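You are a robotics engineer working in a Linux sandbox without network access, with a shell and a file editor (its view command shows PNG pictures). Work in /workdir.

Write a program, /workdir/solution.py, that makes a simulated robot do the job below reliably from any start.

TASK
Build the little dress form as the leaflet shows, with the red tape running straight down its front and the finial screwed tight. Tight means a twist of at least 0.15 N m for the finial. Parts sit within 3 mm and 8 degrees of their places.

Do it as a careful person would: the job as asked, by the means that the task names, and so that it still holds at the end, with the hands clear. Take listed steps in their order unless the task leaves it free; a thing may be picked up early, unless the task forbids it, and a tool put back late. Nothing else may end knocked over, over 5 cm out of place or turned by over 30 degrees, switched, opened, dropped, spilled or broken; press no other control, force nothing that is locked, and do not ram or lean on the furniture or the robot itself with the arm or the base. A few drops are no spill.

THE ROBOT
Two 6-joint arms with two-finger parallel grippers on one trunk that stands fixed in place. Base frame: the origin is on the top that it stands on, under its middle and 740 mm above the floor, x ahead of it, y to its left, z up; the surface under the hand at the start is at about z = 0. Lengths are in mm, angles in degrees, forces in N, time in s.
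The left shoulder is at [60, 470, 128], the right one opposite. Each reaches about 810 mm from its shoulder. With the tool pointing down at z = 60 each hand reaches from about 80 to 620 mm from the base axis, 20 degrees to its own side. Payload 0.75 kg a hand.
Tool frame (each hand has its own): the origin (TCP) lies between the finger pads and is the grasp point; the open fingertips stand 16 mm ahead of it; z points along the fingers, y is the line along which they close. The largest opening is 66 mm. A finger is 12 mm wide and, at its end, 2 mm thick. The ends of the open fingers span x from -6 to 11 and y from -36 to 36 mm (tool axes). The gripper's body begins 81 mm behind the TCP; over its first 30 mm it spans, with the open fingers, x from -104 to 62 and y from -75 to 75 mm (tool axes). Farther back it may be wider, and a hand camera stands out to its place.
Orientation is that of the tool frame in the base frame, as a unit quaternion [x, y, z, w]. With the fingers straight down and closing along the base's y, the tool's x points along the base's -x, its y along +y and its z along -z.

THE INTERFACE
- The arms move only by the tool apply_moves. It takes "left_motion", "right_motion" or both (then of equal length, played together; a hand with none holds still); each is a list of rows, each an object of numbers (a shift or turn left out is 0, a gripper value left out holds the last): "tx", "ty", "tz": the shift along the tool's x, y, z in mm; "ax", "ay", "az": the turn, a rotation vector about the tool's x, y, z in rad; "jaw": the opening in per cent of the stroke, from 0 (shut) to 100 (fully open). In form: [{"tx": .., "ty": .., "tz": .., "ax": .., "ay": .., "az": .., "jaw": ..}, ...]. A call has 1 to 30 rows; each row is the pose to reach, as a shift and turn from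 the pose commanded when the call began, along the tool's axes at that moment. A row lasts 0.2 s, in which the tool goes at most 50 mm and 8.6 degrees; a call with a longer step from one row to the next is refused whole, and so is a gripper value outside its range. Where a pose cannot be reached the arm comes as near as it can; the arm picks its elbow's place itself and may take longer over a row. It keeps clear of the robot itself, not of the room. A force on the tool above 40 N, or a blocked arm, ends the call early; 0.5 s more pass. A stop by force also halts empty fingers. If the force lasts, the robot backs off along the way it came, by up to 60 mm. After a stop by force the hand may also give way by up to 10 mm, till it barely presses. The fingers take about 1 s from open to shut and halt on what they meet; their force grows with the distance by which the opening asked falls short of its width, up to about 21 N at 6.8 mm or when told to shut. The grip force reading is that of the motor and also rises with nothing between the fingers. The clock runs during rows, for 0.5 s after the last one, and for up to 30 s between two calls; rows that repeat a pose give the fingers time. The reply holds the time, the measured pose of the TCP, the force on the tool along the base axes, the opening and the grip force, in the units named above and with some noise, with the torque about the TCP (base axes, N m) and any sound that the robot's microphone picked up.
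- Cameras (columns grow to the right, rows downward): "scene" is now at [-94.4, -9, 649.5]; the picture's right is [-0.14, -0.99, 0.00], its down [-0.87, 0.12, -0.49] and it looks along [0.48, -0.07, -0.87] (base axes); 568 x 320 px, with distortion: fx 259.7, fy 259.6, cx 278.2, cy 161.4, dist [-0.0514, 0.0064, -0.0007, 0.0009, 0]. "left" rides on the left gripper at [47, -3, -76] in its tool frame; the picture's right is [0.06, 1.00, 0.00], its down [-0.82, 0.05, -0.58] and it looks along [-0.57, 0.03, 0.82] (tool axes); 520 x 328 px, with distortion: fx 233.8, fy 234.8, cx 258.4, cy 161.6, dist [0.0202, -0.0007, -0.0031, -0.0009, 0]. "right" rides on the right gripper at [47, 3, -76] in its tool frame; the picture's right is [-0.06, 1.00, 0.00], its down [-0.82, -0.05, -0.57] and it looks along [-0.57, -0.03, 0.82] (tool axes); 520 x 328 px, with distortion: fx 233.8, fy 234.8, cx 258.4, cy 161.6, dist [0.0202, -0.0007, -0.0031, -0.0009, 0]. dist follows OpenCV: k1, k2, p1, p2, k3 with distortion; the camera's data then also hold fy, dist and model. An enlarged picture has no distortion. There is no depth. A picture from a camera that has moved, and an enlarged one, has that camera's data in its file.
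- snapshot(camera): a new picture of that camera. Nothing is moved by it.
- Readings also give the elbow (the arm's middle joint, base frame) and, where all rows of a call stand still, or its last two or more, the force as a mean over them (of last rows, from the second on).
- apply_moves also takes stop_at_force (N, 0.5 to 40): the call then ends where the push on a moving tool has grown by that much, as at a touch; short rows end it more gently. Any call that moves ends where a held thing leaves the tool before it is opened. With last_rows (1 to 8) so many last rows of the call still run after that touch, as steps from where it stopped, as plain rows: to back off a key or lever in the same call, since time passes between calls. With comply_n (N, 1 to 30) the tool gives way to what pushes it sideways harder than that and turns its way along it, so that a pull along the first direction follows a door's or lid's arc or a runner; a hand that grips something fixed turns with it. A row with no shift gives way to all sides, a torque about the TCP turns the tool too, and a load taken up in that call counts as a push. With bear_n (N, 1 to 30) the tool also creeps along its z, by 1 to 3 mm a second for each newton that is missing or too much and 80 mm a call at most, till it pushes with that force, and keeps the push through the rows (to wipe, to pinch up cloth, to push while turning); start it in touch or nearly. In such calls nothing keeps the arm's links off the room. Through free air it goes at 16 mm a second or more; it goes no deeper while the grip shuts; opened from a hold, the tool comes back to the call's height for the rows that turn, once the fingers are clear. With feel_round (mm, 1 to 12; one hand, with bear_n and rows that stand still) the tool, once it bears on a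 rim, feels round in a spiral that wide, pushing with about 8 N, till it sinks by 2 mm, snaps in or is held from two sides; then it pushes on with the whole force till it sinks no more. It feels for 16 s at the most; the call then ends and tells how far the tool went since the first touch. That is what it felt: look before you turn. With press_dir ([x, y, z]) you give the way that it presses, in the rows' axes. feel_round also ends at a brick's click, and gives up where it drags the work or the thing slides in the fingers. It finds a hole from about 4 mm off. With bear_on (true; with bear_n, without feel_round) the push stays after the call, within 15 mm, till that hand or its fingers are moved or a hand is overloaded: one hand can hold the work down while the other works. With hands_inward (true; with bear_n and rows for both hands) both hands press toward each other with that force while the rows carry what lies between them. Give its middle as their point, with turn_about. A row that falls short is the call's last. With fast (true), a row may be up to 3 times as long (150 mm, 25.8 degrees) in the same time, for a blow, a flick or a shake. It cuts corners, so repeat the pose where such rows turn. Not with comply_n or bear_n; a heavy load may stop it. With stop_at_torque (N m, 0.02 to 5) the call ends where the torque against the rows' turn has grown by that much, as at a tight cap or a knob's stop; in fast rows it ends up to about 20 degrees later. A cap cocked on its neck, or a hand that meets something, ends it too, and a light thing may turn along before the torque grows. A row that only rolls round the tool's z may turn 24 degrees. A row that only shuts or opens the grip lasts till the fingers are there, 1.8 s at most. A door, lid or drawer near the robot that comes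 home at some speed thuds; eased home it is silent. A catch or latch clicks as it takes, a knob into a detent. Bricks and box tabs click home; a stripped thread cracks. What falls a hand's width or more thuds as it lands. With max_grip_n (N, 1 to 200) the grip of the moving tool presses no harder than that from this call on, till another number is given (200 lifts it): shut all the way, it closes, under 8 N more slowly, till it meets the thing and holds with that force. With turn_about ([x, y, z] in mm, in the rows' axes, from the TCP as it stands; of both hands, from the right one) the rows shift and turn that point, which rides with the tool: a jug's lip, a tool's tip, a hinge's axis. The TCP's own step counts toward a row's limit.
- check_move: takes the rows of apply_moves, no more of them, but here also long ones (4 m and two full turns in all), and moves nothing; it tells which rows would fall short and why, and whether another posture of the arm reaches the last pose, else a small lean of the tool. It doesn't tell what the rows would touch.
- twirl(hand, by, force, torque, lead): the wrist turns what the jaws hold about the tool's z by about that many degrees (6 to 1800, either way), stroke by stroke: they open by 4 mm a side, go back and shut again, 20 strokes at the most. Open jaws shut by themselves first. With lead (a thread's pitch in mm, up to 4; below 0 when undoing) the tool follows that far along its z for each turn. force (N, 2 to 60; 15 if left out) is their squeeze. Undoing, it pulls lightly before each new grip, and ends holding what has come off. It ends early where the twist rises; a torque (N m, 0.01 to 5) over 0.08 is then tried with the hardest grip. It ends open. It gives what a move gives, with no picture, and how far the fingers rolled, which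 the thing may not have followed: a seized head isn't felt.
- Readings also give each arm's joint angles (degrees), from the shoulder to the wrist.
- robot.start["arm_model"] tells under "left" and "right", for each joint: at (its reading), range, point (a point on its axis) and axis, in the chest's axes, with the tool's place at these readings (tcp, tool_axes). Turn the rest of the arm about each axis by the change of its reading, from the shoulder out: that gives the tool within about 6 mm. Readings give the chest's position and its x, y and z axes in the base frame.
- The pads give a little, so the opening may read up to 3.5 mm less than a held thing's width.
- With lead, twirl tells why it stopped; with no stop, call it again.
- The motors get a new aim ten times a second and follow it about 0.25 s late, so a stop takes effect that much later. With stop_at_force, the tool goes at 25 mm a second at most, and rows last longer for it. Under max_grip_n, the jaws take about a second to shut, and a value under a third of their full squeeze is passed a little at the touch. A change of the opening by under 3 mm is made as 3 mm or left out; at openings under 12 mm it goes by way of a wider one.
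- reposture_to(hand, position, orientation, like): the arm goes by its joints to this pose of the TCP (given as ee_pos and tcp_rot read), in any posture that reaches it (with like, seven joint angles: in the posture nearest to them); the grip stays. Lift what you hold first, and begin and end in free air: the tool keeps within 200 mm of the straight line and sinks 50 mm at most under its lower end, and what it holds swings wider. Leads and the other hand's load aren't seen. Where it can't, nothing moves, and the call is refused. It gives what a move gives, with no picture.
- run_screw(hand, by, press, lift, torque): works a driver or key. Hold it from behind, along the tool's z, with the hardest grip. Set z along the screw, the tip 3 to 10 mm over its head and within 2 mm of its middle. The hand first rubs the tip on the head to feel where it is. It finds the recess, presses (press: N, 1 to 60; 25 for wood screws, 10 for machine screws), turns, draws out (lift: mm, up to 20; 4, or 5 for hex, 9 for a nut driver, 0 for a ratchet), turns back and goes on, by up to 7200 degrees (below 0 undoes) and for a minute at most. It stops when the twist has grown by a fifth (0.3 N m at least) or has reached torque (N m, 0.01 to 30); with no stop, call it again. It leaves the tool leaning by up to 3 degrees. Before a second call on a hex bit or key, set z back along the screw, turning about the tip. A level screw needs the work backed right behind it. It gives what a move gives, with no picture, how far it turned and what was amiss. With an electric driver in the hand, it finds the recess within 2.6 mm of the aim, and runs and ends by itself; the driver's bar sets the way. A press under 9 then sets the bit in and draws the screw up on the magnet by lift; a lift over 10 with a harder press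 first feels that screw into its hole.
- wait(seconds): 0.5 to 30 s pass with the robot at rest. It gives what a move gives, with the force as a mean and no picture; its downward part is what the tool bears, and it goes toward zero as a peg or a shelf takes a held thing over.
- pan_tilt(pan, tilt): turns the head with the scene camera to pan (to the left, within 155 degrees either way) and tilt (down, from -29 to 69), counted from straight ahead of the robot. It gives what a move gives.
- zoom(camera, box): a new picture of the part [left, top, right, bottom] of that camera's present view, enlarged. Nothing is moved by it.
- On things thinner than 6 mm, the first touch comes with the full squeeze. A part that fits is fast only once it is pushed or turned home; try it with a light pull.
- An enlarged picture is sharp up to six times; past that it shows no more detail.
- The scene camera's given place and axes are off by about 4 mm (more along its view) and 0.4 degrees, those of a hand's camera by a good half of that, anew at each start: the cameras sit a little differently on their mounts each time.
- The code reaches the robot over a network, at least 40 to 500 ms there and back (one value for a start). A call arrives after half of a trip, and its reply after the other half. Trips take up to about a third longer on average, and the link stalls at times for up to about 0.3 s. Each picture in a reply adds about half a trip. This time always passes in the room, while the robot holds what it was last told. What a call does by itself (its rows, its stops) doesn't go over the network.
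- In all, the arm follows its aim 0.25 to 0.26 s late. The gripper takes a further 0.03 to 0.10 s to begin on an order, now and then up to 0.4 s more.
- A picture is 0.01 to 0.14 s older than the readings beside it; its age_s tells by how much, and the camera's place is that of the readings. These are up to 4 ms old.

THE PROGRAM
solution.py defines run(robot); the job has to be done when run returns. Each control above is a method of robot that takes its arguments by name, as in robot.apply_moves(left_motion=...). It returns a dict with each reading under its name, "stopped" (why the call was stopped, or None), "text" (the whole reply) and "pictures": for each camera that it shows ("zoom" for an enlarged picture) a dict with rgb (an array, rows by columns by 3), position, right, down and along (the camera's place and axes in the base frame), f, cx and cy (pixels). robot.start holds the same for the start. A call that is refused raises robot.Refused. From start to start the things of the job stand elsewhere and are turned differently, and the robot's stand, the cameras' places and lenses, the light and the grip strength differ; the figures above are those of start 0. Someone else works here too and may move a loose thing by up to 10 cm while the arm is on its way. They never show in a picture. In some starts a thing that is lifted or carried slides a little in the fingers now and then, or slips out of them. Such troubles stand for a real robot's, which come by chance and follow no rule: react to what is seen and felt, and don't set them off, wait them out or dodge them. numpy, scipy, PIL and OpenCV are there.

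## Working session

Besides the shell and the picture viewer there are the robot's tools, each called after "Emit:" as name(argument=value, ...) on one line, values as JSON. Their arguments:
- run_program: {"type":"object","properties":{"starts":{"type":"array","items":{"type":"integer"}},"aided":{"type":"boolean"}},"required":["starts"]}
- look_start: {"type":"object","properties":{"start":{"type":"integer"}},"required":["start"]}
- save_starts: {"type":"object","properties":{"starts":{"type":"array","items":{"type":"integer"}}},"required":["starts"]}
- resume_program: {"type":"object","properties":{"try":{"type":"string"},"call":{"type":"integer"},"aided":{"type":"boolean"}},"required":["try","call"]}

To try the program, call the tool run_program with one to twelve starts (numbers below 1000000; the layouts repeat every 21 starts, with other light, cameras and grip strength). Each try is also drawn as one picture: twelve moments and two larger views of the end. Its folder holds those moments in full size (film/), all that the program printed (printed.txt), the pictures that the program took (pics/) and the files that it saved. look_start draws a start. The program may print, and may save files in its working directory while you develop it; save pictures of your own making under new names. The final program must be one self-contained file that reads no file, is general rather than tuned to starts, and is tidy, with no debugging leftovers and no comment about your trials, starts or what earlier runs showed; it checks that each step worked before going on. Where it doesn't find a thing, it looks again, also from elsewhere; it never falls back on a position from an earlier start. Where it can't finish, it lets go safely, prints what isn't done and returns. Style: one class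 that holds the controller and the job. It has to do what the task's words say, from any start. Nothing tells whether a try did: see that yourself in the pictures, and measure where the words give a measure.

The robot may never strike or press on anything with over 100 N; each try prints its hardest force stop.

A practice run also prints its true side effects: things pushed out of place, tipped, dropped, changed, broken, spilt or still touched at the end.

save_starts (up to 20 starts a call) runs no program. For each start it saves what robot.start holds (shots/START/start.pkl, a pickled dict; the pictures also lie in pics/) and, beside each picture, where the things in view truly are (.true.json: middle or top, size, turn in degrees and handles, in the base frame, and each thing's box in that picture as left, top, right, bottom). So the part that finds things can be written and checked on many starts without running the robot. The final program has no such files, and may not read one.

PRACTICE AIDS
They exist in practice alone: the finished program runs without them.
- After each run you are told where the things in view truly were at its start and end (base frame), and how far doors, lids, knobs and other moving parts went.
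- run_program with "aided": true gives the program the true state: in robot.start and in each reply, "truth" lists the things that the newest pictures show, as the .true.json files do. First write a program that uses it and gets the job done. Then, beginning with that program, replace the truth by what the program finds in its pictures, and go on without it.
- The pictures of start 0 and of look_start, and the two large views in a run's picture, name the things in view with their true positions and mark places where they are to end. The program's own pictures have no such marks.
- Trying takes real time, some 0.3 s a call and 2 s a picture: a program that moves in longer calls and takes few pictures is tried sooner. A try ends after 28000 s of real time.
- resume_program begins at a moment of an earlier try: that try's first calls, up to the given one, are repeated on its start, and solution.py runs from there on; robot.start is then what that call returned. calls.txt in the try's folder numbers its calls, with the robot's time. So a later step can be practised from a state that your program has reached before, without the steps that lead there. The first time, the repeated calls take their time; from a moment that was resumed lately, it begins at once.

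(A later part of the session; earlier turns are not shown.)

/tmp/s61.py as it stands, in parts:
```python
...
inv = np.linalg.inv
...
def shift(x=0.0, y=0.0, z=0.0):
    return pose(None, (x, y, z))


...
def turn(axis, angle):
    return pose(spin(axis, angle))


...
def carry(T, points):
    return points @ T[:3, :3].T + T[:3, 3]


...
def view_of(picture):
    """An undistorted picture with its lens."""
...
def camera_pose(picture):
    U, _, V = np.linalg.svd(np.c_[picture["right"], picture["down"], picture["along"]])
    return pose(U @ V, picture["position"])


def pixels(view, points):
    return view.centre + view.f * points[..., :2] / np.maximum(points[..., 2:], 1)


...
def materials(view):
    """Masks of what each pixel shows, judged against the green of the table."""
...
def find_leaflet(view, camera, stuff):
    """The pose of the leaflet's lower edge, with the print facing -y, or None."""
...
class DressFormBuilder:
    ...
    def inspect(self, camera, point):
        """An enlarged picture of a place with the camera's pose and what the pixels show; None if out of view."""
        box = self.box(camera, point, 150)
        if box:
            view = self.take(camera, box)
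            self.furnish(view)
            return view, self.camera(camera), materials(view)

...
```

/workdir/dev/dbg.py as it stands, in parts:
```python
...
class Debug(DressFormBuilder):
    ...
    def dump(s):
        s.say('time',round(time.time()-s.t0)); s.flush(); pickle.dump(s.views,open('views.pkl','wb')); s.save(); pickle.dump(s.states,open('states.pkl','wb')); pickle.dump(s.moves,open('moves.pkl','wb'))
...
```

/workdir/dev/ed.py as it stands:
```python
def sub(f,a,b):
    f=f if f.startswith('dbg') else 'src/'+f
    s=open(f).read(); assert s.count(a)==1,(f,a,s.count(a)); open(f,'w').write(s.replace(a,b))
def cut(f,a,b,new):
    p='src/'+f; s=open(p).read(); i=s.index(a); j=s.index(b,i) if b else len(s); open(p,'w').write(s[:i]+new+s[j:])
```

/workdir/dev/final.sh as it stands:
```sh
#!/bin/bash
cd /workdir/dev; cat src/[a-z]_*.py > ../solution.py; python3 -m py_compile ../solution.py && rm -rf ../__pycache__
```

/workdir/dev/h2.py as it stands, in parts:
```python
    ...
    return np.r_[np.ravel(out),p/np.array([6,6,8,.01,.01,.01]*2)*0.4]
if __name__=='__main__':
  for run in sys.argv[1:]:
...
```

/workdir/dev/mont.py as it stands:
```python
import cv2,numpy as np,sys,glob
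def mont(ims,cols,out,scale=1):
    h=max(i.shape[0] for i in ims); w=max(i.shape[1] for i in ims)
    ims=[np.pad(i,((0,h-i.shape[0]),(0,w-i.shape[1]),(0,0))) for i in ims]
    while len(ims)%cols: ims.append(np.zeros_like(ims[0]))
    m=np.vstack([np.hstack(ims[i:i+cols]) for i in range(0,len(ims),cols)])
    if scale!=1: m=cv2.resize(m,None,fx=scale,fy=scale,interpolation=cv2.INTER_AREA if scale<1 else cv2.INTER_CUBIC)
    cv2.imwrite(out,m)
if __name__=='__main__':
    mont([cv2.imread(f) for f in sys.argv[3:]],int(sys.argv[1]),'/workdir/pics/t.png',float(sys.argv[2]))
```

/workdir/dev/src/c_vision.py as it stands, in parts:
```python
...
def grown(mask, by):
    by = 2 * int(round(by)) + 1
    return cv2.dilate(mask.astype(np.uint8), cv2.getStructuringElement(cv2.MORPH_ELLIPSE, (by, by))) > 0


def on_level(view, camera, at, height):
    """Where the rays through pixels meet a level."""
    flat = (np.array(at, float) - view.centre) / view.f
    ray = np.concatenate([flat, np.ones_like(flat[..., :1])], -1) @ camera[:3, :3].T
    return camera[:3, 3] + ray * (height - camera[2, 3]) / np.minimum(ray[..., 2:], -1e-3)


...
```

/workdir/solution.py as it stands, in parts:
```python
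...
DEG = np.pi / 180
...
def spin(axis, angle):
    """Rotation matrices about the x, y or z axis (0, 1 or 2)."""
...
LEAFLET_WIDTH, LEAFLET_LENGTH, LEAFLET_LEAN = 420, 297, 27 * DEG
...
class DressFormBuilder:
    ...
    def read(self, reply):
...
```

View /workdir/pics/t.png

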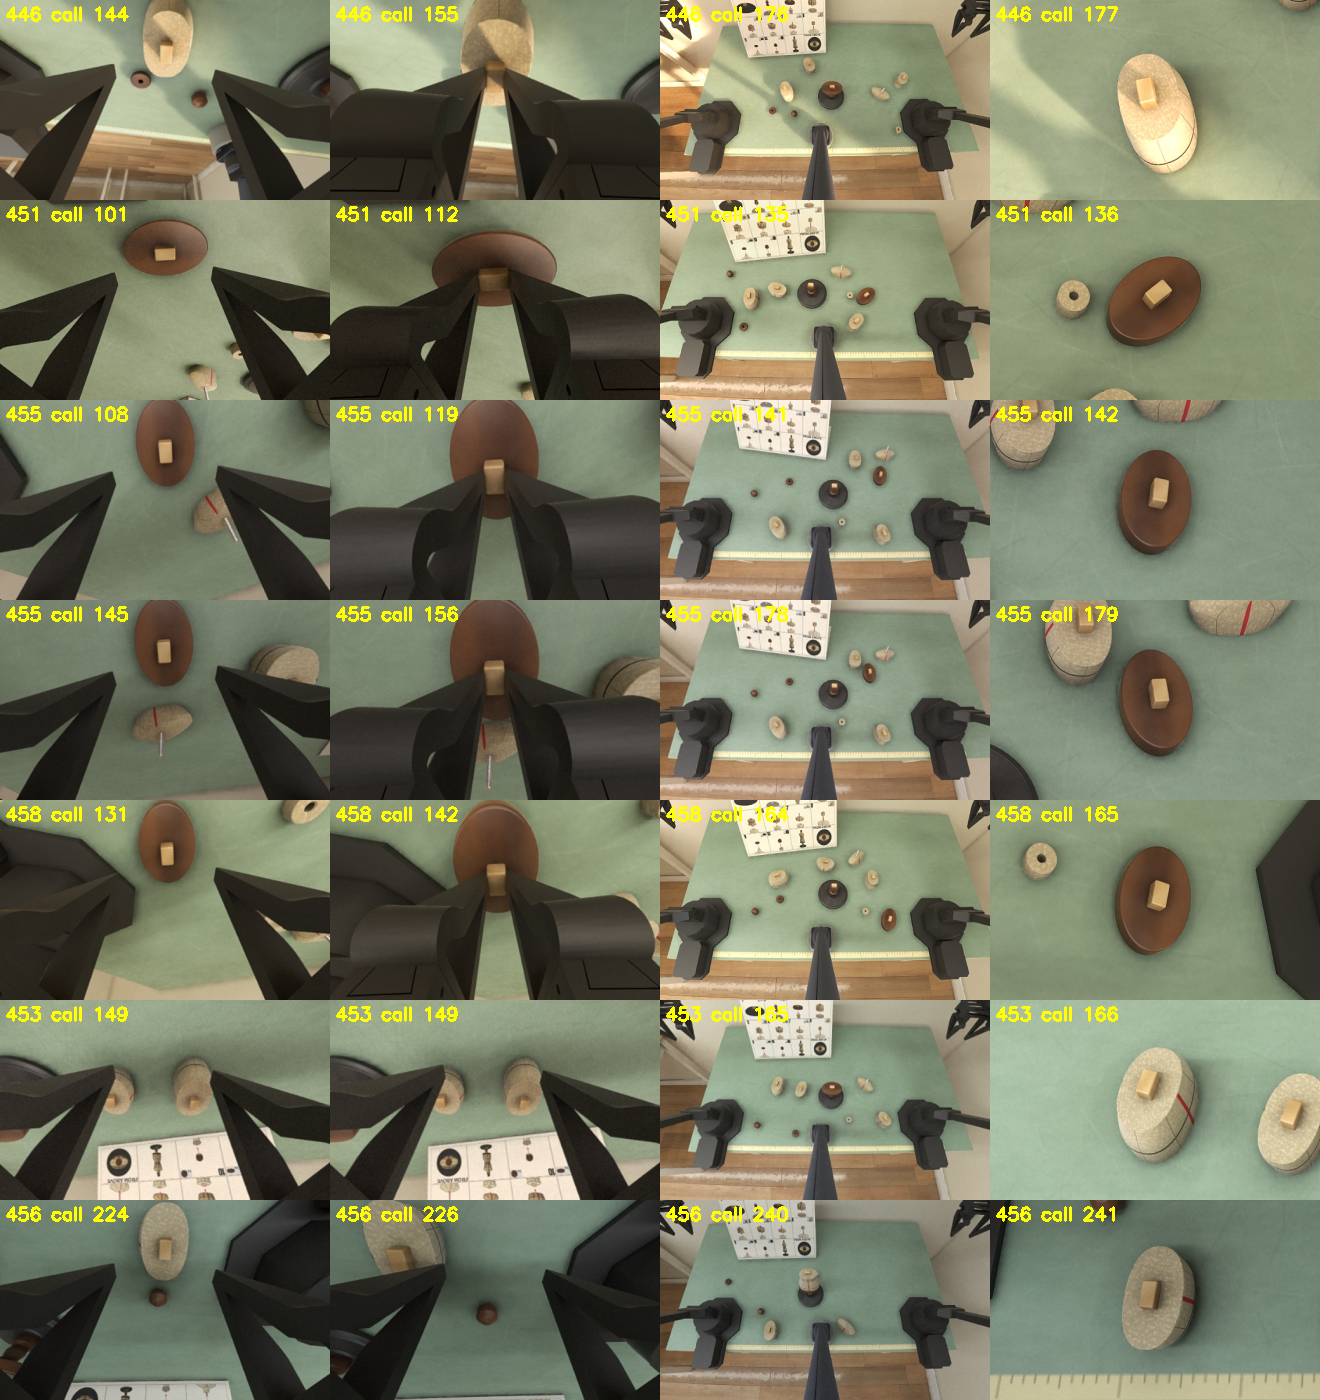

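Emit:
run_program(starts=[462,464,466,468,469,470,471,478,480,481,482])

```text
start 462: the program ran to its end; ended at 1105 s after 659 calls; force stops 0; side effects: none; picture: runs/067_start462/film.png
truly, at the start (base frame, mm): turned column middle [98.0, 118.0, 32.0], turned 6.0 degrees; hem plate middle [25.0, -260.0, 14.0], turned 99.0 degrees; hip section middle [240.0, 124.0, 30.0], turned 7.0 degrees; waist section middle [247.0, -175.0, 26.0], turned 16.0 degrees; bust section middle [216.0, 306.0, 25.0], turned -85.0 degrees; shoulder section middle [116.0, -304.0, 33.0], turned -76.0 degrees; neck piece middle [21.0, -84.0, 9.0], turned -30.0 degrees; neck cap middle [41.0, 171.0, 5.0], turned 60.0 degrees; finial middle [103.0, 314.0, 15.0], turned 65.0 degrees; leaflet middle [483.0, 284.0, 133.0], turned -93.0 degrees
truly, at the end (base frame, mm): turned column middle [180.0, 0.0, 54.0], turned 92.0 degrees; hem plate middle [180.0, 0.0, 88.0], turned 95.0 degrees; hip section middle [182.0, 0.0, 120.0], turned -88.0 degrees; waist section middle [181.0, 0.0, 164.0], turned -90.0 degrees; bust section middle [177.0, -1.0, 202.0], turned -90.0 degrees; shoulder section middle [180.0, -1.0, 249.0], turned -90.0 degrees; neck piece middle [180.0, 0.0, 256.0], turned -29.0 degrees; neck cap middle [181.0, 0.0, 269.0], turned -119.0 degrees; finial middle [181.0, -1.0, 288.0], turned -91.0 degrees; leaflet middle [483.0, 284.0, 133.0], turned -93.0 degrees
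The dress form is built, its finial tightened with 0.22 N m.

start 464: the program ran to its end; ended at 1367 s after 703 calls; force stops 0; side effects: none; picture: runs/067_start464/film.png
truly, at the start (base frame, mm): turned column middle [131.0, 84.0, 32.0], turned -172.0 degrees; hem plate middle [193.0, -192.0, 14.0], turned 122.0 degrees; hip section middle [168.0, 299.0, 30.0], turned 58.0 degrees; waist section middle [362.0, -61.0, 26.0], turned 127.0 degrees; bust section middle [10.0, 237.0, 25.0], turned 158.0 degrees; shoulder section middle [15.0, -328.0, 33.0], turned 36.0 degrees; neck piece middle [349.0, -156.0, 9.0], turned 115.0 degrees; neck cap middle [213.0, 61.0, 5.0], turned 27.0 degrees; finial middle [283.0, 254.0, 15.0], turned 39.0 degrees; iron foot middle [180.0, -50.0, 17.0], turned -90.0 degrees; leaflet middle [473.0, 241.0, 133.0], turned -91.0 degrees
truly, at the end (base frame, mm): turned column middle [180.0, -50.0, 54.0], turned 92.0 degrees; hem plate middle [180.0, -50.0, 88.0], turned -87.0 degrees; hip section middle [182.0, -50.0, 120.0], turned -89.0 degrees; waist section middle [181.0, -50.0, 164.0], turned -91.0 degrees; bust section middle [178.0, -50.0, 202.0], turned -91.0 degrees; shoulder section middle [180.0, -49.0, 249.0], turned -91.0 degrees; neck piece middle [181.0, -50.0, 256.0], turned -118.0 degrees; neck cap middle [180.0, -49.0, 269.0], turned 117.0 degrees; finial middle [181.0, -49.0, 288.0], turned -65.0 degrees; leaflet middle [473.0, 241.0, 133.0], turned -91.0 degrees
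The dress form is built, its finial tightened with 0.21 N m.

start 466: the program ran to its end; ended at 1143 s after 677 calls; force stops 0; side effects: none; picture: runs/067_start466/film.png
truly, at the start (base frame, mm): turned column middle [258.0, 301.0, 32.0], turned -77.0 degrees; hem plate middle [167.0, -104.0, 14.0], turned 122.0 degrees; hip section middle [90.0, 301.0, 30.0], turned 106.0 degrees; waist section middle [114.0, -255.0, 26.0], turned -54.0 degrees; bust section middle [262.0, 385.0, 25.0], turned 61.0 degrees; shoulder section middle [366.0, -175.0, 33.0], turned 71.0 degrees; neck piece middle [69.0, -150.0, 9.0], turned -117.0 degrees; neck cap middle [171.0, 189.0, 5.0], turned -90.0 degrees; finial middle [14.0, 315.0, 15.0], turned -52.0 degrees; leaflet middle [468.0, 217.0, 133.0], turned -102.0 degrees
truly, at the end (base frame, mm): turned column middle [180.0, 50.0, 54.0], turned 90.0 degrees; hem plate middle [180.0, 50.0, 88.0], turned 91.0 degrees; hip section middle [182.0, 50.0, 120.0], turned -91.0 degrees; waist section middle [180.0, 50.0, 164.0], turned -93.0 degrees; bust section middle [177.0, 50.0, 202.0], turned -91.0 degrees; shoulder section middle [179.0, 50.0, 249.0], turned -89.0 degrees; neck piece middle [180.0, 50.0, 256.0], turned -115.0 degrees; neck cap middle [179.0, 50.0, 269.0], turned 167.0 degrees; finial middle [180.0, 50.0, 288.0], turned 122.0 degrees; leaflet middle [468.0, 217.0, 133.0], turned -102.0 degrees
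The dress form is built, its finial tightened with 0.25 N m.

start 468: the program ran to its end; ended at 1040 s after 639 calls; force stops 0; side effects: none; picture: runs/067_start468/film.png
truly, at the start (base frame, mm): turned column middle [216.0, 154.0, 32.0], turned -31.0 degrees; hem plate middle [155.0, -291.0, 14.0], turned 20.0 degrees; hip section middle [16.0, 128.0, 30.0], turned -165.0 degrees; waist section middle [197.0, -104.0, 26.0], turned 168.0 degrees; bust section middle [164.0, 247.0, 25.0], turned -137.0 degrees; shoulder section middle [28.0, -135.0, 33.0], turned 139.0 degrees; neck piece middle [32.0, -281.0, 9.0], turned -79.0 degrees; neck cap middle [244.0, 473.0, 5.0], turned 110.0 degrees; finial middle [53.0, 248.0, 15.0], turned -106.0 degrees; leaflet middle [435.0, 204.0, 133.0], turned -90.0 degrees
truly, at the end (base frame, mm): turned column middle [180.0, 50.0, 54.0], turned 90.0 degrees; hem plate middle [179.0, 49.0, 88.0], turned 91.0 degrees; hip section middle [181.0, 49.0, 120.0], turned -91.0 degrees; waist section middle [180.0, 49.0, 164.0], turned -93.0 degrees; bust section middle [177.0, 49.0, 202.0], turned -93.0 degrees; shoulder section middle [179.0, 49.0, 249.0], turned -91.0 degrees; neck piece middle [179.0, 49.0, 256.0], turned 147.0 degrees; neck cap middle [180.0, 49.0, 269.0], turned -10.0 degrees; finial middle [180.0, 49.0, 288.0], turned 163.0 degrees; leaflet middle [435.0, 204.0, 133.0], turned -90.0 degrees
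The dress form is built, its finial tightened with 0.19 N m.

start 469: the program ran to its end; ended at 1103 s after 611 calls; force stops 0; side effects: none; picture: runs/067_start469/film.png
truly, at the start (base frame, mm): turned column middle [291.0, -98.0, 32.0], turned 112.0 degrees; hem plate middle [137.0, -200.0, 14.0], turned 177.0 degrees; hip section middle [125.0, 151.0, 30.0], turned 172.0 degrees; waist section middle [266.0, -292.0, 26.0], turned -162.0 degrees; bust section middle [266.0, 176.0, 25.0], turned 100.0 degrees; shoulder section middle [12.0, -123.0, 33.0], turned -33.0 degrees; neck piece middle [171.0, -303.0, 9.0], turned -100.0 degrees; neck cap middle [240.0, 305.0, 5.0], turned -38.0 degrees; finial middle [258.0, 366.0, 15.0], turned 113.0 degrees; leaflet middle [471.0, 200.0, 133.0], turned -94.0 degrees; iron foot middle [180.0, -50.0, 17.0], turned -90.0 degrees
truly, at the end (base frame, mm): turned column middle [180.0, -50.0, 54.0], turned -88.0 degrees; hem plate middle [180.0, -50.0, 88.0], turned 95.0 degrees; hip section middle [182.0, -50.0, 120.0], turned -87.0 degrees; waist section middle [181.0, -49.0, 164.0], turned -89.0 degrees; bust section middle [177.0, -49.0, 202.0], turned -89.0 degrees; shoulder section middle [180.0, -49.0, 249.0], turned -91.0 degrees; neck piece middle [181.0, -49.0, 256.0], turned 35.0 degrees; neck cap middle [181.0, -50.0, 269.0], turned 171.0 degrees; finial middle [180.0, -49.0, 288.0], turned -24.0 degrees; leaflet middle [471.0, 200.0, 133.0], turned -94.0 degrees
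The dress form is built, its finial tightened with 0.23 N m.

start 470: the program ran to its end; ended at 1120 s after 648 calls; force stops 0; side effects: none; picture: runs/067_start470/film.png
truly, at the start (base frame, mm): turned column middle [156.0, 282.0, 32.0], turned 134.0 degrees; hem plate middle [39.0, -305.0, 14.0], turned -56.0 degrees; hip section middle [333.0, 61.0, 30.0], turned 169.0 degrees; waist section middle [142.0, -201.0, 26.0], turned 124.0 degrees; bust section middle [273.0, 188.0, 25.0], turned -99.0 degrees; shoulder section middle [342.0, -396.0, 33.0], turned 112.0 degrees; neck piece middle [307.0, -145.0, 9.0], turned -41.0 degrees; neck cap middle [3.0, 249.0, 5.0], turned 60.0 degrees; finial middle [175.0, 119.0, 15.0], turned -148.0 degrees; leaflet middle [509.0, 116.0, 133.0], turned -88.0 degrees; iron foot middle [180.0, -50.0, 17.0], turned -90.0 degrees
truly, at the end (base frame, mm): turned column middle [180.0, -50.0, 54.0], turned 90.0 degrees; hem plate middle [180.0, -50.0, 88.0], turned 91.0 degrees; hip section middle [181.0, -50.0, 120.0], turned -91.0 degrees; waist section middle [180.0, -50.0, 164.0], turned -94.0 degrees; bust section middle [177.0, -49.0, 202.0], turned -92.0 degrees; shoulder section middle [179.0, -50.0, 249.0], turned -90.0 degrees; neck piece middle [180.0, -50.0, 256.0], turned -159.0 degrees; neck cap middle [179.0, -49.0, 269.0], turned 165.0 degrees; finial middle [179.0, -50.0, 288.0], turned -95.0 degrees
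The dress form is built, its finial tightened with 0.23 N m.

start 471: the program ran to its end; ended at 1336 s after 736 calls; force stops 0; side effects: none; picture: runs/067_start471/film.png
truly, at the start (base frame, mm): turned column middle [153.0, 180.0, 32.0], turned -2.0 degrees; hem plate middle [276.0, -291.0, 14.0], turned 13.0 degrees; hip section middle [289.0, 181.0, 30.0], turned -124.0 degrees; waist section middle [304.0, -158.0, 26.0], turned 139.0 degrees; bust section middle [213.0, 337.0, 25.0], turned 169.0 degrees; shoulder section middle [423.0, -201.0, 33.0], turned 179.0 degrees; neck piece middle [207.0, -75.0, 9.0], turned 125.0 degrees; neck cap middle [64.0, 130.0, 5.0], turned 91.0 degrees; finial middle [27.0, 252.0, 15.0], turned 150.0 degrees; leaflet middle [460.0, 217.0, 133.0], turned -88.0 degrees
truly, at the end (base frame, mm): turned column middle [180.0, 50.0, 54.0], turned -88.0 degrees; hem plate middle [180.0, 50.0, 88.0], turned -85.0 degrees; hip section middle [182.0, 50.0, 120.0], turned -87.0 degrees; waist section middle [181.0, 50.0, 164.0], turned -89.0 degrees; bust section middle [177.0, 50.0, 202.0], turned -91.0 degrees; shoulder section middle [180.0, 50.0, 249.0], turned -90.0 degrees; neck piece middle [180.0, 49.0, 256.0], turned 36.0 degrees; neck cap middle [180.0, 51.0, 269.0], turned -130.0 degrees; finial middle [180.0, 50.0, 288.0], turned -67.0 degrees; leaflet middle [460.0, 217.0, 133.0], turned -88.0 degrees
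The dress form is built, its finial tightened with 0.24 N m.

start 478: the program ran to its end; ended at 1256 s after 687 calls; force stops 0; side effects: none; picture: runs/067_start478/film.png
truly, at the start (base frame, mm): turned column middle [47.0, 266.0, 32.0], turned 131.0 degrees; hem plate middle [19.0, -139.0, 14.0], turned -144.0 degrees; hip section middle [238.0, 79.0, 30.0], turned -91.0 degrees; waist section middle [46.0, -243.0, 26.0], turned 94.0 degrees; bust section middle [206.0, 274.0, 25.0], turned -9.0 degrees; shoulder section middle [194.0, -130.0, 33.0], turned -145.0 degrees; neck piece middle [111.0, 5.0, 9.0], turned 148.0 degrees; neck cap middle [-73.0, 194.0, 5.0], turned -123.0 degrees; finial middle [126.0, 307.0, 15.0], turned -73.0 degrees; leaflet middle [446.0, 280.0, 133.0], turned -86.0 degrees
truly, at the end (base frame, mm): turned column middle [130.0, 100.0, 54.0], turned 92.0 degrees; hem plate middle [130.0, 100.0, 88.0], turned 93.0 degrees; hip section middle [132.0, 101.0, 120.0], turned -89.0 degrees; waist section middle [131.0, 101.0, 164.0], turned -91.0 degrees; bust section middle [128.0, 101.0, 202.0], turned -91.0 degrees; shoulder section middle [130.0, 101.0, 249.0], turned -91.0 degrees; neck piece middle [131.0, 102.0, 256.0], turned 132.0 degrees; neck cap middle [131.0, 102.0, 269.0], turned -81.0 degrees; finial middle [131.0, 101.0, 288.0], turned -49.0 degrees; leaflet middle [446.0, 280.0, 133.0], turned -86.0 degrees
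The dress form is built, its finial tightened with 0.21 N m.

start 480: the program ran to its end; ended at 1295 s after 780 calls; force stops 0; side effects: none; picture: runs/067_start480/film.png
truly, at the start (base frame, mm): turned column middle [32.0, 162.0, 32.0], turned -170.0 degrees; hem plate middle [73.0, -240.0, 14.0], turned -74.0 degrees; hip section middle [297.0, 178.0, 30.0], turned 77.0 degrees; waist section middle [343.0, -238.0, 26.0], turned 155.0 degrees; bust section middle [126.0, 80.0, 25.0], turned 118.0 degrees; shoulder section middle [196.0, -450.0, 33.0], turned -70.0 degrees; neck piece middle [226.0, -214.0, 9.0], turned 167.0 degrees; neck cap middle [248.0, 265.0, 5.0], turned 39.0 degrees; finial middle [84.0, 184.0, 15.0], turned 79.0 degrees; iron foot middle [180.0, -50.0, 17.0], turned -90.0 degrees; leaflet middle [497.0, 163.0, 133.0], turned -86.0 degrees
truly, at the end (base frame, mm): turned column middle [180.0, -50.0, 54.0], turned 91.0 degrees; hem plate middle [180.0, -50.0, 88.0], turned 93.0 degrees; hip section middle [181.0, -50.0, 120.0], turned -89.0 degrees; waist section middle [180.0, -50.0, 164.0], turned -92.0 degrees; bust section middle [177.0, -50.0, 202.0], turned -91.0 degrees; shoulder section middle [179.0, -50.0, 249.0], turned -89.0 degrees; neck piece middle [180.0, -49.0, 256.0], turned 115.0 degrees; neck cap middle [180.0, -50.0, 269.0], turned 138.0 degrees; finial middle [180.0, -50.0, 288.0], turned 73.0 degrees; leaflet middle [497.0, 163.0, 133.0], turned -86.0 degrees
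The dress form is built, its finial tightened with 0.24 N m.

start 481: the program ran to its end; ended at 1320 s after 687 calls; force stops 0; side effects: none; picture: runs/067_start481/film.png
truly, at the start (base frame, mm): turned column middle [64.0, -281.0, 32.0], turned 46.0 degrees; hem plate middle [189.0, 237.0, 14.0], turned -26.0 degrees; hip section middle [37.0, -160.0, 30.0], turned 82.0 degrees; waist section middle [-152.0, 216.0, 26.0], turned 168.0 degrees; bust section middle [115.0, -88.0, 25.0], turned 95.0 degrees; shoulder section middle [204.0, 418.0, 33.0], turned 157.0 degrees; neck piece middle [232.0, 322.0, 9.0], turned -111.0 degrees; neck cap middle [310.0, -76.0, 5.0], turned 65.0 degrees; finial middle [184.0, -369.0, 15.0], turned 75.0 degrees
truly, at the end (base frame, mm): hem plate middle [120.0, 50.0, 88.0], turned -87.0 degrees; hip section middle [122.0, 50.0, 120.0], turned -89.0 degrees; waist section middle [121.0, 50.0, 164.0], turned -91.0 degrees; bust section middle [118.0, 51.0, 202.0], turned -91.0 degrees; shoulder section middle [120.0, 51.0, 249.0], turned -89.0 degrees; neck piece middle [121.0, 52.0, 256.0], turned -36.0 degrees; neck cap middle [120.0, 51.0, 269.0], turned 88.0 degrees; finial middle [121.0, 51.0, 288.0], turned -2.0 degrees
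The dress form is built, its finial tightened with 0.18 N m.

start 482: the program ran to its end; ended at 1055 s after 611 calls; force stops 0; side effects: none; picture: runs/067_start482/film.png
truly, at the start (base frame, mm): turned column middle [207.0, 377.0, 32.0], turned 46.0 degrees; hem plate middle [175.0, -317.0, 14.0], turned 177.0 degrees; hip section middle [304.0, 269.0, 30.0], turned 61.0 degrees; waist section middle [90.0, -108.0, 26.0], turned -85.0 degrees; bust section middle [41.0, 163.0, 25.0], turned -9.0 degrees; shoulder section middle [367.0, -13.0, 33.0], turned 96.0 degrees; neck piece middle [255.0, -57.0, 9.0], turned -106.0 degrees; neck cap middle [369.0, 88.0, 5.0], turned 156.0 degrees; finial middle [131.0, 302.0, 15.0], turned 3.0 degrees; leaflet middle [510.0, 286.0, 133.0], turned -88.0 degrees
truly, at the end (base frame, mm): turned column middle [180.0, 50.0, 54.0], turned 91.0 degrees; hem plate middle [181.0, 50.0, 88.0], turned -89.0 degrees; hip section middle [182.0, 50.0, 120.0], turned -91.0 degrees; waist section middle [181.0, 50.0, 164.0], turned -93.0 degrees; bust section middle [178.0, 50.0, 202.0], turned -90.0 degrees; shoulder section middle [180.0, 50.0, 249.0], turned -88.0 degrees; neck piece middle [181.0, 50.0, 256.0], turned -28.0 degrees; neck cap middle [180.0, 51.0, 269.0], turned 22.0 degrees; finial middle [181.0, 50.0, 288.0], turned 31.0 degrees; leaflet middle [510.0, 286.0, 133.0], turned -88.0 degrees
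The dress form is built, its finial tightened with 0.25 N m.
```

```bash
cd /workdir; md5sum solution.py; head -16 runs/067_start481/calls.txt | awk '{printf "%s ",$4}'; echo; head -16 runs/061_start439/calls.txt | awk '{printf "%s ",$4}'; echo; f=$(ls runs/067_start481/pics/*_scene.png | sed -n 2,4p); g=$(ls runs/061_start439/pics/*_scene.png | sed -n 2,4p); echo $f $g; python dev/mont.py 3 0.9 $f $g; grep -n "def find_leaflet" -A60 dev/src/c_vision.py; grep -n "def aim_head" -A16 dev/src/e_core.py
```

```text
296c44b4a45765e0212694f3a62e36c8  solution.py
apply_moves apply_moves apply_moves apply_moves pan_tilt snapshot pan_tilt snapshot snapshot zoom zoom zoom zoom zoom zoom zoom 
apply_moves apply_moves apply_moves apply_moves pan_tilt snapshot pan_tilt snapshot pan_tilt snapshot snapshot zoom zoom zoom zoom zoom 
runs/067_start481/pics/007_scene.png runs/067_start481/pics/009_scene.png runs/067_start481/pics/010_scene.png runs/061_start439/pics/007_scene.png runs/061_start439/pics/009_scene.png runs/061_start439/pics/011_scene.png
466:def find_leaflet(view, camera, stuff):
467-    """The pose of the leaflet's lower edge, with the print facing -y, or None."""
468-    up = np.array([0, np.sin(LEAFLET_LEAN), np.cos(LEAFLET_LEAN)])
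469-    half, gap = LEAFLET_WIDTH / 2, 7
470-    pairs = [((x, 0, 0) + gap * up, (x, -gap, 0)) for x in np.linspace(20 - half, half - 20, 14)]
471-    pairs += [((side * (half - gap), 0, 0) + rise * up, (side * (half + gap), 0, 0) + rise * up)
472-              for side in (-1, 1) for rise in (12, 28, 44, 60)]
473-    bright = ((stuff.light > 0.05) & ~stuff.table).astype(np.float32)
474-    maps = [np.pad(cv2.GaussianBlur(mask, (0, 0), 1.0), 1) for mask in (bright, stuff.table.astype(np.float32))]
475-    rim = np.argwhere(grown(stuff.table, 1) & cv2.morphologyEx(bright, cv2.MORPH_OPEN, np.ones((3, 3))).astype(bool))
476-    places = on_level(view, camera, rim[::3, ::-1], 0)
477-    tries = np.array([(x, y, a) for x, y, _ in places[abs(places).max(1) < 650] for a in np.arange(90) * 4 * DEG])
478-    if not len(tries):
479-        return None
480-    for _ in range(2):
481-        points = np.einsum("nij,pkj->npki", spin(2, tries[:, 2]), np.array(pairs))
482-        points[..., :2] += tries[:, None, None, :2]
483-        at = np.clip(np.round(pixels(view, carry(inv(camera), points))).astype(int) + 1, 0, view.size + 1)
484-        score = (maps[0][at[..., 0, 1], at[..., 0, 0]] * maps[1][at[..., 1, 1], at[..., 1, 0]])
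485-        score = score[:, :14].mean(1) * (0.3 + 0.7 * score[:, 14:].mean(1))
486-        best = tries[score.argmax()]
487-        tries = best + np.random.default_rng(0).normal(0, (5, 5, 1.5 * DEG), (1500, 3))
488-    return shift(*best[:2]) @ turn(2, best[2]) if score.max() > 0.33 else None
489-
490-
246:    def aim_head(self, pan, tilt):
247-        """Turns the head and gives its view. What was learnt of its errors then holds less: the foot renews it."""
248-        before = self.head
249-        self.read(self.robot.pan_tilt(pan=float(np.clip(pan, -150, 150)), tilt=float(np.clip(tilt, 0, 68))))
250-        view = self.take("scene")
251-        if "foot" in self.stored:
252-            swing = norm((self.head - before)[:3, :3]) / np.sqrt(2)
253-            self.loosen(SLOTS["scene"][:6], swing ** 2 * spread(4, 1.5, 0.1, 0.1))
254-            box = self.box("scene", self.middle("foot"), 150)
255-            if box:
256-                self.measure(self.take("scene", box), "foot")
257-        return view
258-
259-    def close_up(self, point, width):
260-        """An enlarged picture from the head, which turns if it has to."""
261-        if self.box("scene", point, width) is None:
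262-            self.turn_head(point)
```

View /workdir/pics/t.png

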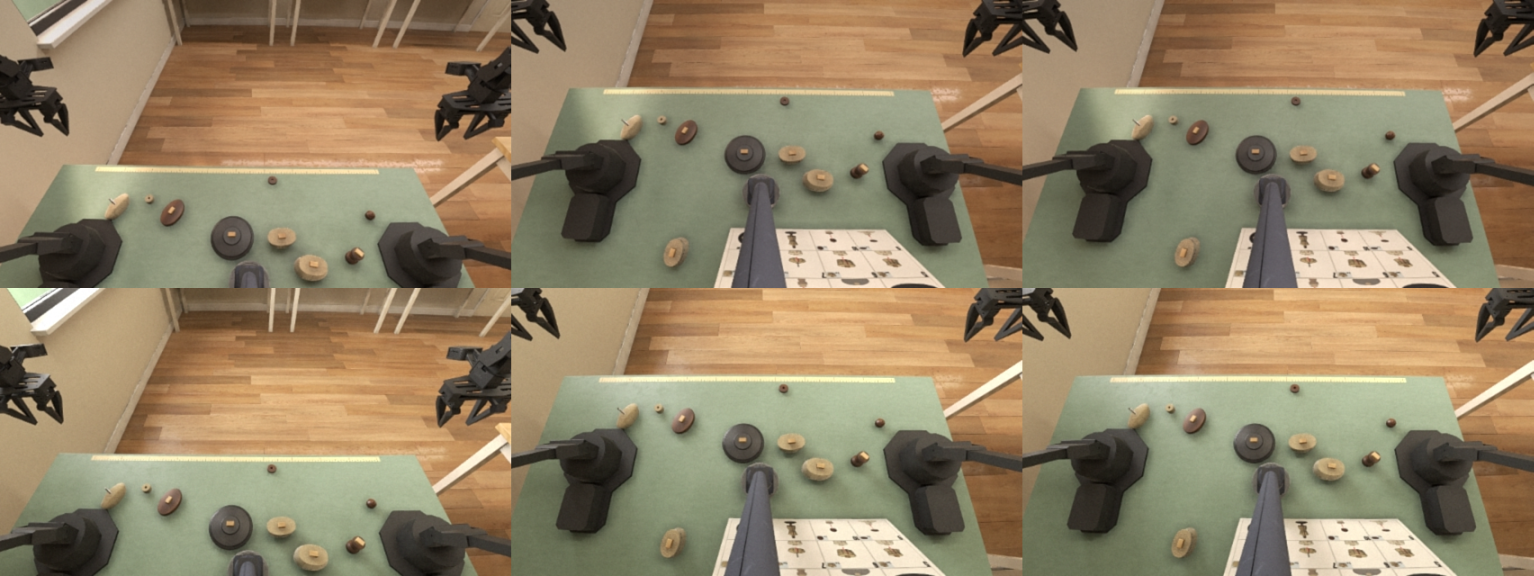

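```bash
cd /workdir; cp solution.py dev/final_066.py; cp -r dev/src dev/src_old8; cp solution.py /tmp/s61.py; cd /tmp; cat > lf.py <<'E'
import s61 as S, numpy as np, json, cv2, glob, pickle, inspect, hashlib
from s61 import *
src=inspect.getsource(S.find_leaflet)
src=src.replace("        score = score[:, :14]","        raw = score\n        score = score[:, :14]")
src=src[:src.rindex("    return")]+"    return best,score.max(),raw[score.argmax()],bright,up\n"
exec(src)
def load(p):
    d=json.load(open(p[:-4]+'.json')); d['rgb']=cv2.imread(p)[...,::-1].copy(); return d
if __name__=='__main__':
    files=[];seen=set()
    for d in sorted(glob.glob('/workdir/runs/0*_start*'),reverse=True):
        st=int(d.split('start')[1])
        if int(d.split('/')[-1][:3])<40: continue
        for p in sorted(glob.glob(d+'/pics/0[01]?_scene.png'))[1:3]:
            a=json.load(open(p[:-4]+'.json'))['along']; tilt=np.degrees(np.arcsin(-a[2])); key=(st,tilt>60)
            if key in seen or abs(a[1])>0.05 or min(abs(tilt-50),abs(tilt-68))>2.5: continue
            seen.add(key); files.append((p,st,round(tilt)))
    out=[]
    for p,st,tilt in files:
        d=load(p); v=view_of(d); cam=camera_pose(d); stuff=materials(v)
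        best,sc,raw,bright,up=find_leaflet(v,cam,stuff)
        T=shift(*best[:2])@turn(2,best[2]); g=np.array([(x,0,0)+r*up for x in np.linspace(-195,195,20) for r in np.linspace(10,150,10)])
        at=np.round(pixels(v,carry(inv(cam)@T,g))).astype(int); ok=(at>=0).all(1)&(at<v.size).all(1); at=at[ok]
        out.append((p,st,tilt,sc,raw[:14].mean(),raw[14:18].mean(),raw[18:].mean(),bright[at[:,1],at[:,0]].mean(),np.median(stuff.red[at[:,1],at[:,0]]),*best))
    pickle.dump(out,open('lf.pkl','wb'))
    np.set_printoptions(precision=2,suppress=True,linewidth=160)
    for t in (0,1):
        A=np.array([o[3:] for o in out if o[1]%21!=19 and (o[2]>60)==t]); print('ordinary, steep' if t else 'ordinary',len(A)); print(np.percentile(A,[0,5,50,100],axis=0))
    for o in out:
        if o[1]%21==19 or (o[3]<0.62 and o[2]<60): print(o[1],o[2],np.array(o[3:]))
E
time python lf.py
```

```text
ordinary 102
[[  0.25   0.82   0.     0.     0.77   0.07 340.21 111.71   0.  ]
 [  0.67   0.85   0.79   0.41   0.83   0.13 343.44 121.81   4.52]
 [  0.86   0.91   0.94   0.94   0.85   0.15 383.78 213.09   4.73]
 [  0.95   0.97   0.99   0.99   0.95   0.21 437.86 600.54   4.85]]
ordinary, steep 102
[[  0.26   0.59   0.4    0.     0.81   0.05 336.4   -7.08  -0.01]
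 [  0.72   0.87   0.77   0.49   0.83   0.1  343.68 117.49   4.52]
 [  0.88   0.93   0.95   0.94   0.86   0.15 384.26 211.98   4.74]
 [  0.97   0.98   0.99   0.99   0.94   0.17 518.31 421.57   4.86]]
481 50 [   0.37    0.88    0.      0.35    0.34    0.3   345.12 -231.87    4.68]
481 68 [   0.71    0.73    0.95    0.96    0.69    0.13  -91.38 -126.69    1.56]
452 50 [  0.6    0.9    0.93   0.1    0.85   0.14 355.36 423.18   4.71]
446 50 [  0.25   0.82   0.     0.     0.77   0.21 437.86 600.54   0.  ]
439 50 [   0.15    0.45    0.08    0.      0.17    0.3   369.34 -518.18    4.76]
439 68 [   0.71    0.73    0.91    0.98    0.73    0.12  -89.4  -122.16    1.57]
403 50 [  0.61   0.96   0.95   0.     0.88   0.15 387.1  250.86   4.5 ]
355 50 [  0.38   0.91   0.33   0.     0.31   0.33 339.72 334.51   4.73]
355 68 [   0.73    0.74    0.96    1.      0.7     0.14  -94.31 -130.59    1.57]
334 50 [   0.37    0.92    0.      0.31    0.38    0.3   341.01 -238.83    4.72]
334 68 [   0.69    0.72    0.92    0.94    0.73    0.14  -93.07 -130.96    1.56]
218 50 [  0.6    0.82   0.88   0.37   0.88   0.14 413.74 117.99   4.76]
40 50 [  0.34   0.88   0.23   0.     0.12   0.28 337.39 343.94   4.73]
40 68 [   0.75    0.75    0.98    0.99    0.67    0.13  -95.29 -118.81    1.58]
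19 50 [   0.39    0.94    0.06    0.28    0.38    0.3   345.64 -246.51    4.69]
19 68 [   0.73    0.75    0.96    0.97    0.69    0.14  -91.65 -131.67    1.56]
real	0m35.940s
user	0m33.586s
sys	0m2.506s
```

```bash
cd /workdir; for r in 045_start19 049_start19 050_start40 060_start355; do echo $r $(grep -o "END.*" runs/$r/log.txt | grep -o "('[^']*'"); done; echo 334: $(head -12 runs/058_start334/calls.txt | grep -c pan_tilt) 446: $(head -20 runs/066_start446/calls.txt | grep -c pan_tilt); cd /tmp; python - <<'E'
from lf import *
np.set_printoptions(precision=2,suppress=True,linewidth=160)
out=pickle.load(open('lf.pkl','rb'))
for o in out:
    if o[3]<0.62 and o[2]>60: print(o[1],o[2],np.array(o[3:]))
ims=[]
for p in sorted(glob.glob('/workdir/runs/066_start446/pics/0[012]?_scene.png'))[1:4]:
    d=load(p); v=view_of(d); cam=camera_pose(d); st=materials(v); best,sc,raw,bright,up=find_leaflet(v,cam,st); print(p[-13:],best,round(float(sc),2))
    ims.append(np.vstack([v.rgb[...,::-1],np.dstack([bright*255,st.table*150,bright*255]).astype(np.uint8)]))
cv2.imwrite('/workdir/pics/t.png',cv2.resize(np.hstack(ims),None,fx=.85,fy=.85,interpolation=cv2.INTER_AREA))
E
```

```text
045_start19 ('90.0 90.0 -44.0 82.0 168.0 95.0 157.0'
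049_start19 ('90.0 92.0 -85.0 -88.0 -90.0 -90.0 -90.0'
050_start40 ('90.0 90.0 -88.0 -90.0 -93.0 -92.0 -90.0'
060_start355 ('90.0 92.0 -86.0 -88.0 -90.0 -92.0 -90.0'
334: 2 446: 3
468 68 [  0.26   0.59   0.4    0.     0.81   0.15 518.31  -7.08  -0.01]
008_scene.png [437.86 600.54   0.  ] 0.25
010_scene.png [405.96 188.46   4.78] 0.85
012_scene.png [406.69 186.08   4.78] 0.85
```

View /workdir/pics/t.png

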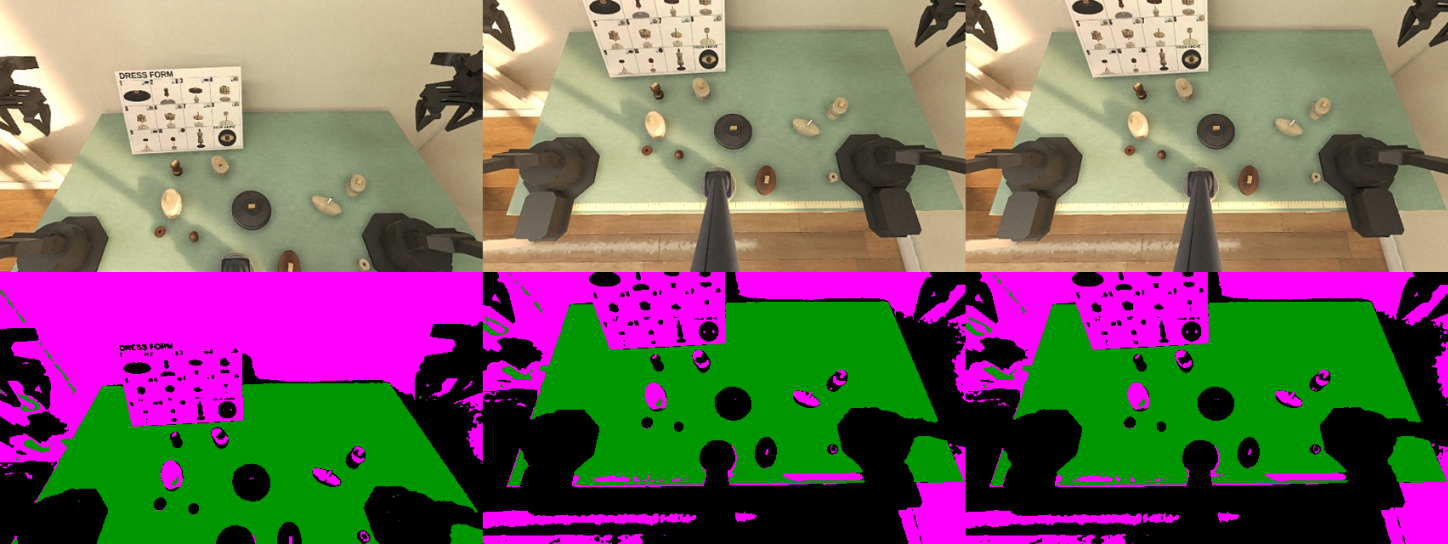

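```bash
cd /workdir/dev; python - <<'E'
s=open('src/c_vision.py').read(); i=s.index('def find_leaflet')
open('src/c_vision.py','w').write(s[:i]+'''def find_leaflet(view, camera, stuff):
    """The pose of the leaflet's lower edge, with the print facing -y, or None.

    Unlike an edge of the table, it has paper all over, and table on its sides as well as before it.
    """
    def shows(mask, points):
        points = np.einsum("nij,pj->npi", spin(2, tries[:, 2]), points) + tries[:, None] * [1, 1, 0]
        at = np.clip(np.round(pixels(view, carry(inv(camera), points))).astype(int) + 1, 0, view.size + 1)
        return np.pad(cv2.GaussianBlur(mask.astype(np.float32), (0, 0), 1.0), 1)[at[..., 1], at[..., 0]]

    def on_sheet(across, rises):
        return np.array([(x, rise * np.sin(LEAFLET_LEAN), rise * np.cos(LEAFLET_LEAN))
                         for x in across for rise in rises])

    half, rises, random = LEAFLET_WIDTH / 2, (12, 28, 44, 60), np.random.default_rng(0)
    across, ends = np.linspace(20 - half, half - 20, 14), np.array([-1, 1])
    paper = ((stuff.light > 0.05) & ~stuff.table).astype(np.uint8)
    rim = np.argwhere(grown(stuff.table, 1) & (cv2.morphologyEx(paper, cv2.MORPH_OPEN, np.ones((3, 3))) > 0))
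    places = on_level(view, camera, rim[::3, ::-1], 0)
    tries = np.array([(x, y, a) for x, y, _ in places[abs(places).max(1) < 650] for a in np.arange(90) * 4 * DEG])
    if not len(tries):
        return None
    for gap, keep in ((14, 60), (9, 20), (7, 1)):
        lower = shows(paper, on_sheet(across, [gap])) * shows(stuff.table, on_sheet(across, [0]) - (0, gap, 0))
        sides = shows(paper, on_sheet(ends * (half - gap), rises))
        sides *= shows(stuff.table, on_sheet(ends * (half + gap), rises))
        score = lower.mean(1) * (0.1 + 0.9 * sides.mean(1))
        tries = tries[np.argsort(-score)[:keep]]
        if keep > 1:
            tries = random.normal(np.repeat(tries, 100, axis=0), gap * np.array([0.4, 0.4, 0.1 * DEG]))
    covered = shows(paper, on_sheet(across, range(10, 120, 12))).mean()
    return shift(*tries[0, :2]) @ turn(2, tries[0, 2]) if score.max() > 0.45 and covered > 0.5 else None


''')
E
./final.sh; awk 'length>120' ../solution.py; cp ../solution.py /tmp/s68.py; cd /tmp; cat > lf2.py <<'E'
import s68 as S, numpy as np, json, cv2, glob, pickle, inspect
from s68 import *
src=inspect.getsource(S.find_leaflet); exec(src[:src.rindex("    return")]+"    return np.r_[score.max(),covered,tries[0,:2],tries[0,2]/DEG%360]\n")
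def load(p):
    d=json.load(open(p[:-4]+'.json')); d['rgb']=cv2.imread(p)[...,::-1].copy(); return d
np.set_printoptions(precision=2,suppress=True,linewidth=160)
R=[]
for p,st,tilt,*_ in pickle.load(open('lf.pkl','rb')):
    d=load(p); v=view_of(d); R.append((st,tilt,find_leaflet(v,camera_pose(d),materials(v))))
for t in (0,1):
    A=np.array([r for st,tilt,r in R if st%21!=19 and (tilt>60)==t]); print(len(A)); print(np.percentile(A,[0,5,50,100],axis=0))
for st,tilt,r in R:
    med=np.median([q[2:] for s2,t2,q in R if s2%21==st%21 and t2>60],axis=0)
    if st%21==19 or r[0]<0.58 or r[1]<0.7 or (abs(r[2:]-med)>(20,20,3)).any(): print(st,tilt,r,r[2:]-med)
E
time python lf2.py
```

```text
102
[[  0.57   0.83 340.   111.92 257.79]
 [  0.69   0.84 343.01 121.23 259.53]
 [  0.85   0.86 382.89 211.53 271.39]
 [  0.95   0.94 420.57 419.18 277.52]]
102
[[   0.18    0.28  -39.9  -151.4    91.03]
 [   0.69    0.84  344.06  118.61  258.92]
 [   0.88    0.86  383.76  212.39  271.43]
 [   0.97    0.95  421.76  421.42  278.42]]
481 50 [   0.22    0.37  345.85 -231.56  268.06] [ 438.38 -102.78  178.5 ]
481 68 [   0.71    0.74  -91.04 -126.55   88.97] [ 1.49  2.23 -0.59]
468 68 [   0.18    0.28  -39.9  -151.4    91.03] [-381.22 -358.53 -179.04]
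452 50 [  0.57   0.85 355.68 417.82 270.37] [ 6.83  0.27 -0.56]
439 50 [   0.06    0.18  369.2  -516.46  272.47] [ 461.73 -387.68  182.91]
439 68 [   0.71    0.74  -89.02 -122.24   89.67] [3.51 6.54 0.11]
403 68 [  0.58   0.88 387.55 241.65 258.75] [11.78  3.9  -0.05]
355 50 [  0.24   0.28 339.33 331.84 270.89] [431.86 460.62 181.33]
355 68 [   0.73    0.73  -93.86 -133.78   89.38] [-1.34 -5.   -0.18]
334 50 [   0.23    0.4   342.4  -240.96  268.86] [ 434.93 -112.19  179.3 ]
334 68 [   0.68    0.74  -93.67 -131.77   89.77] [-1.14 -2.99  0.21]
40 50 [  0.22   0.37 344.77 313.6   89.82] [437.3  442.38   0.25]
40 68 [   0.75    0.72  -94.09 -119.33   89.82] [-1.56  9.45  0.26]
19 50 [   0.25    0.39  345.61 -250.01  268.49] [ 438.14 -121.23  178.93]
19 68 [   0.73    0.73  -91.39 -131.01   89.45] [ 1.14 -2.23 -0.11]
real	0m34.505s
user	0m34.320s
sys	0m0.324s
```

```bash
cd /tmp; python - <<'E'
from s68 import *
import json,glob,pickle
def load(p):
    d=json.load(open(p[:-4]+'.json')); d['rgb']=cv2.imread(p)[...,::-1].copy(); return d
ims=[]
for p in sorted(glob.glob('/workdir/runs/067_start468/pics/0[012]?_scene.png'))[1:3]:
    d=load(p); v=view_of(d); st=materials(v); b=(st.light>0.05)&~st.table
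    ims+=[v.rgb[...,::-1],np.dstack([b*255,st.table*150,b*255]).astype(np.uint8)]
cv2.imwrite('/workdir/pics/t.png',cv2.resize(np.hstack(ims),None,fx=.68,fy=.68,interpolation=cv2.INTER_AREA))
R=[]
for p,s,tilt,sc,*r in pickle.load(open('lf.pkl','rb')):
    if sc<0.5 and s!=468: continue
    x,y,a=r[-3:] if sc>0.5 else (341,207,4.71)
    d=load(p); v=view_of(d); st=materials(v); up=np.array([0,np.sin(LEAFLET_LEAN),np.cos(LEAFLET_LEAN)])
    g=np.array([(u,0,0)+h*up for u in np.linspace(-195,195,30) for h in np.linspace(8,60,6)])
    at=np.clip(np.round(pixels(v,carry(inv(camera_pose(d))@shift(x,y)@turn(2,a),g))).astype(int),0,v.size-1)
    R.append((round(float(np.median(st.light[at[:,1],at[:,0]])),2),round(float(st.table[at[:,1],at[:,0]].mean()),2),s,tilt))
print(sorted(R)[:8]); print(sorted(R,key=lambda r:-r[1])[:5]); print(np.median([r[0] for r in R]))
E
```

```text
[(0.28, 0.0, 482, 68), (0.3, 0.0, 18, 50), (0.3, 0.0, 20, 50), (0.3, 0.0, 20, 68), (0.3, 0.0, 202, 50), (0.3, 0.0, 402, 50), (0.3, 0.0, 482, 50), (0.31, 0.0, 0, 50)]
[(0.3, 0.0, 482, 50), (0.28, 0.0, 482, 68), (0.43, 0.0, 481, 68), (0.44, 0.0, 480, 50), (0.49, 0.0, 480, 68)]
0.37
```

View /workdir/pics/t.png

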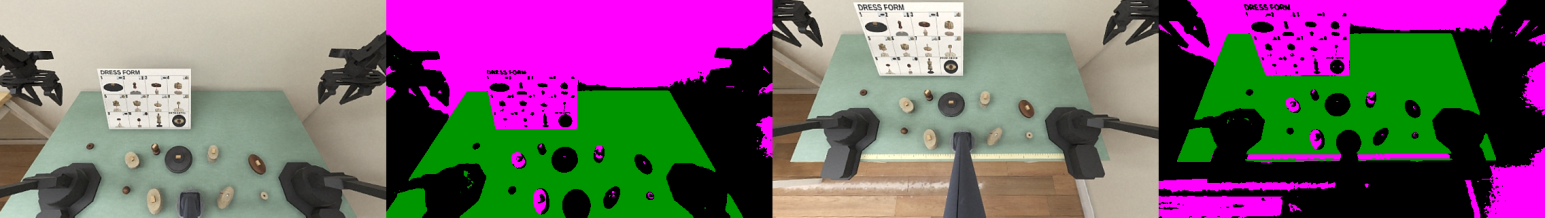

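```bash
cd /workdir/dev; python - <<'E'
from ed import *
sub('c_vision.py','grown(stuff.table, 1) & (cv2.morphologyEx(paper','grown(stuff.table, 3) & (cv2.morphologyEx(paper')
sub('c_vision.py','rim[::3, ::-1], 0)','rim[::7, ::-1], 0)')
E
./final.sh; cp ../solution.py /tmp/s68.py; cd /tmp; /usr/bin/env time -f "%e s %M KB" python lf2.py 2>&1 | cut -c1-62 || python lf2.py | cut -c1-62; cd /workdir; grep -n -A4 "covered > 0.5" solution.py | cut -c1-90; awk 'length>120' solution.py; md5sum solution.py
```

```text
env: ‘time’: No such file or directory
710:    return shift(*tries[0, :2]) @ turn(2, tries[0, 2]) if score.max() > 0.45 and cover
711-
712-
713-# ------------------------------------------------------------------ room for the arm
714-# The arm is a set of balls (x, y, z, radius) on its links; obstacles are upright pris
26867eccb6a39fffdad5f35d28cb52ea  solution.py
```

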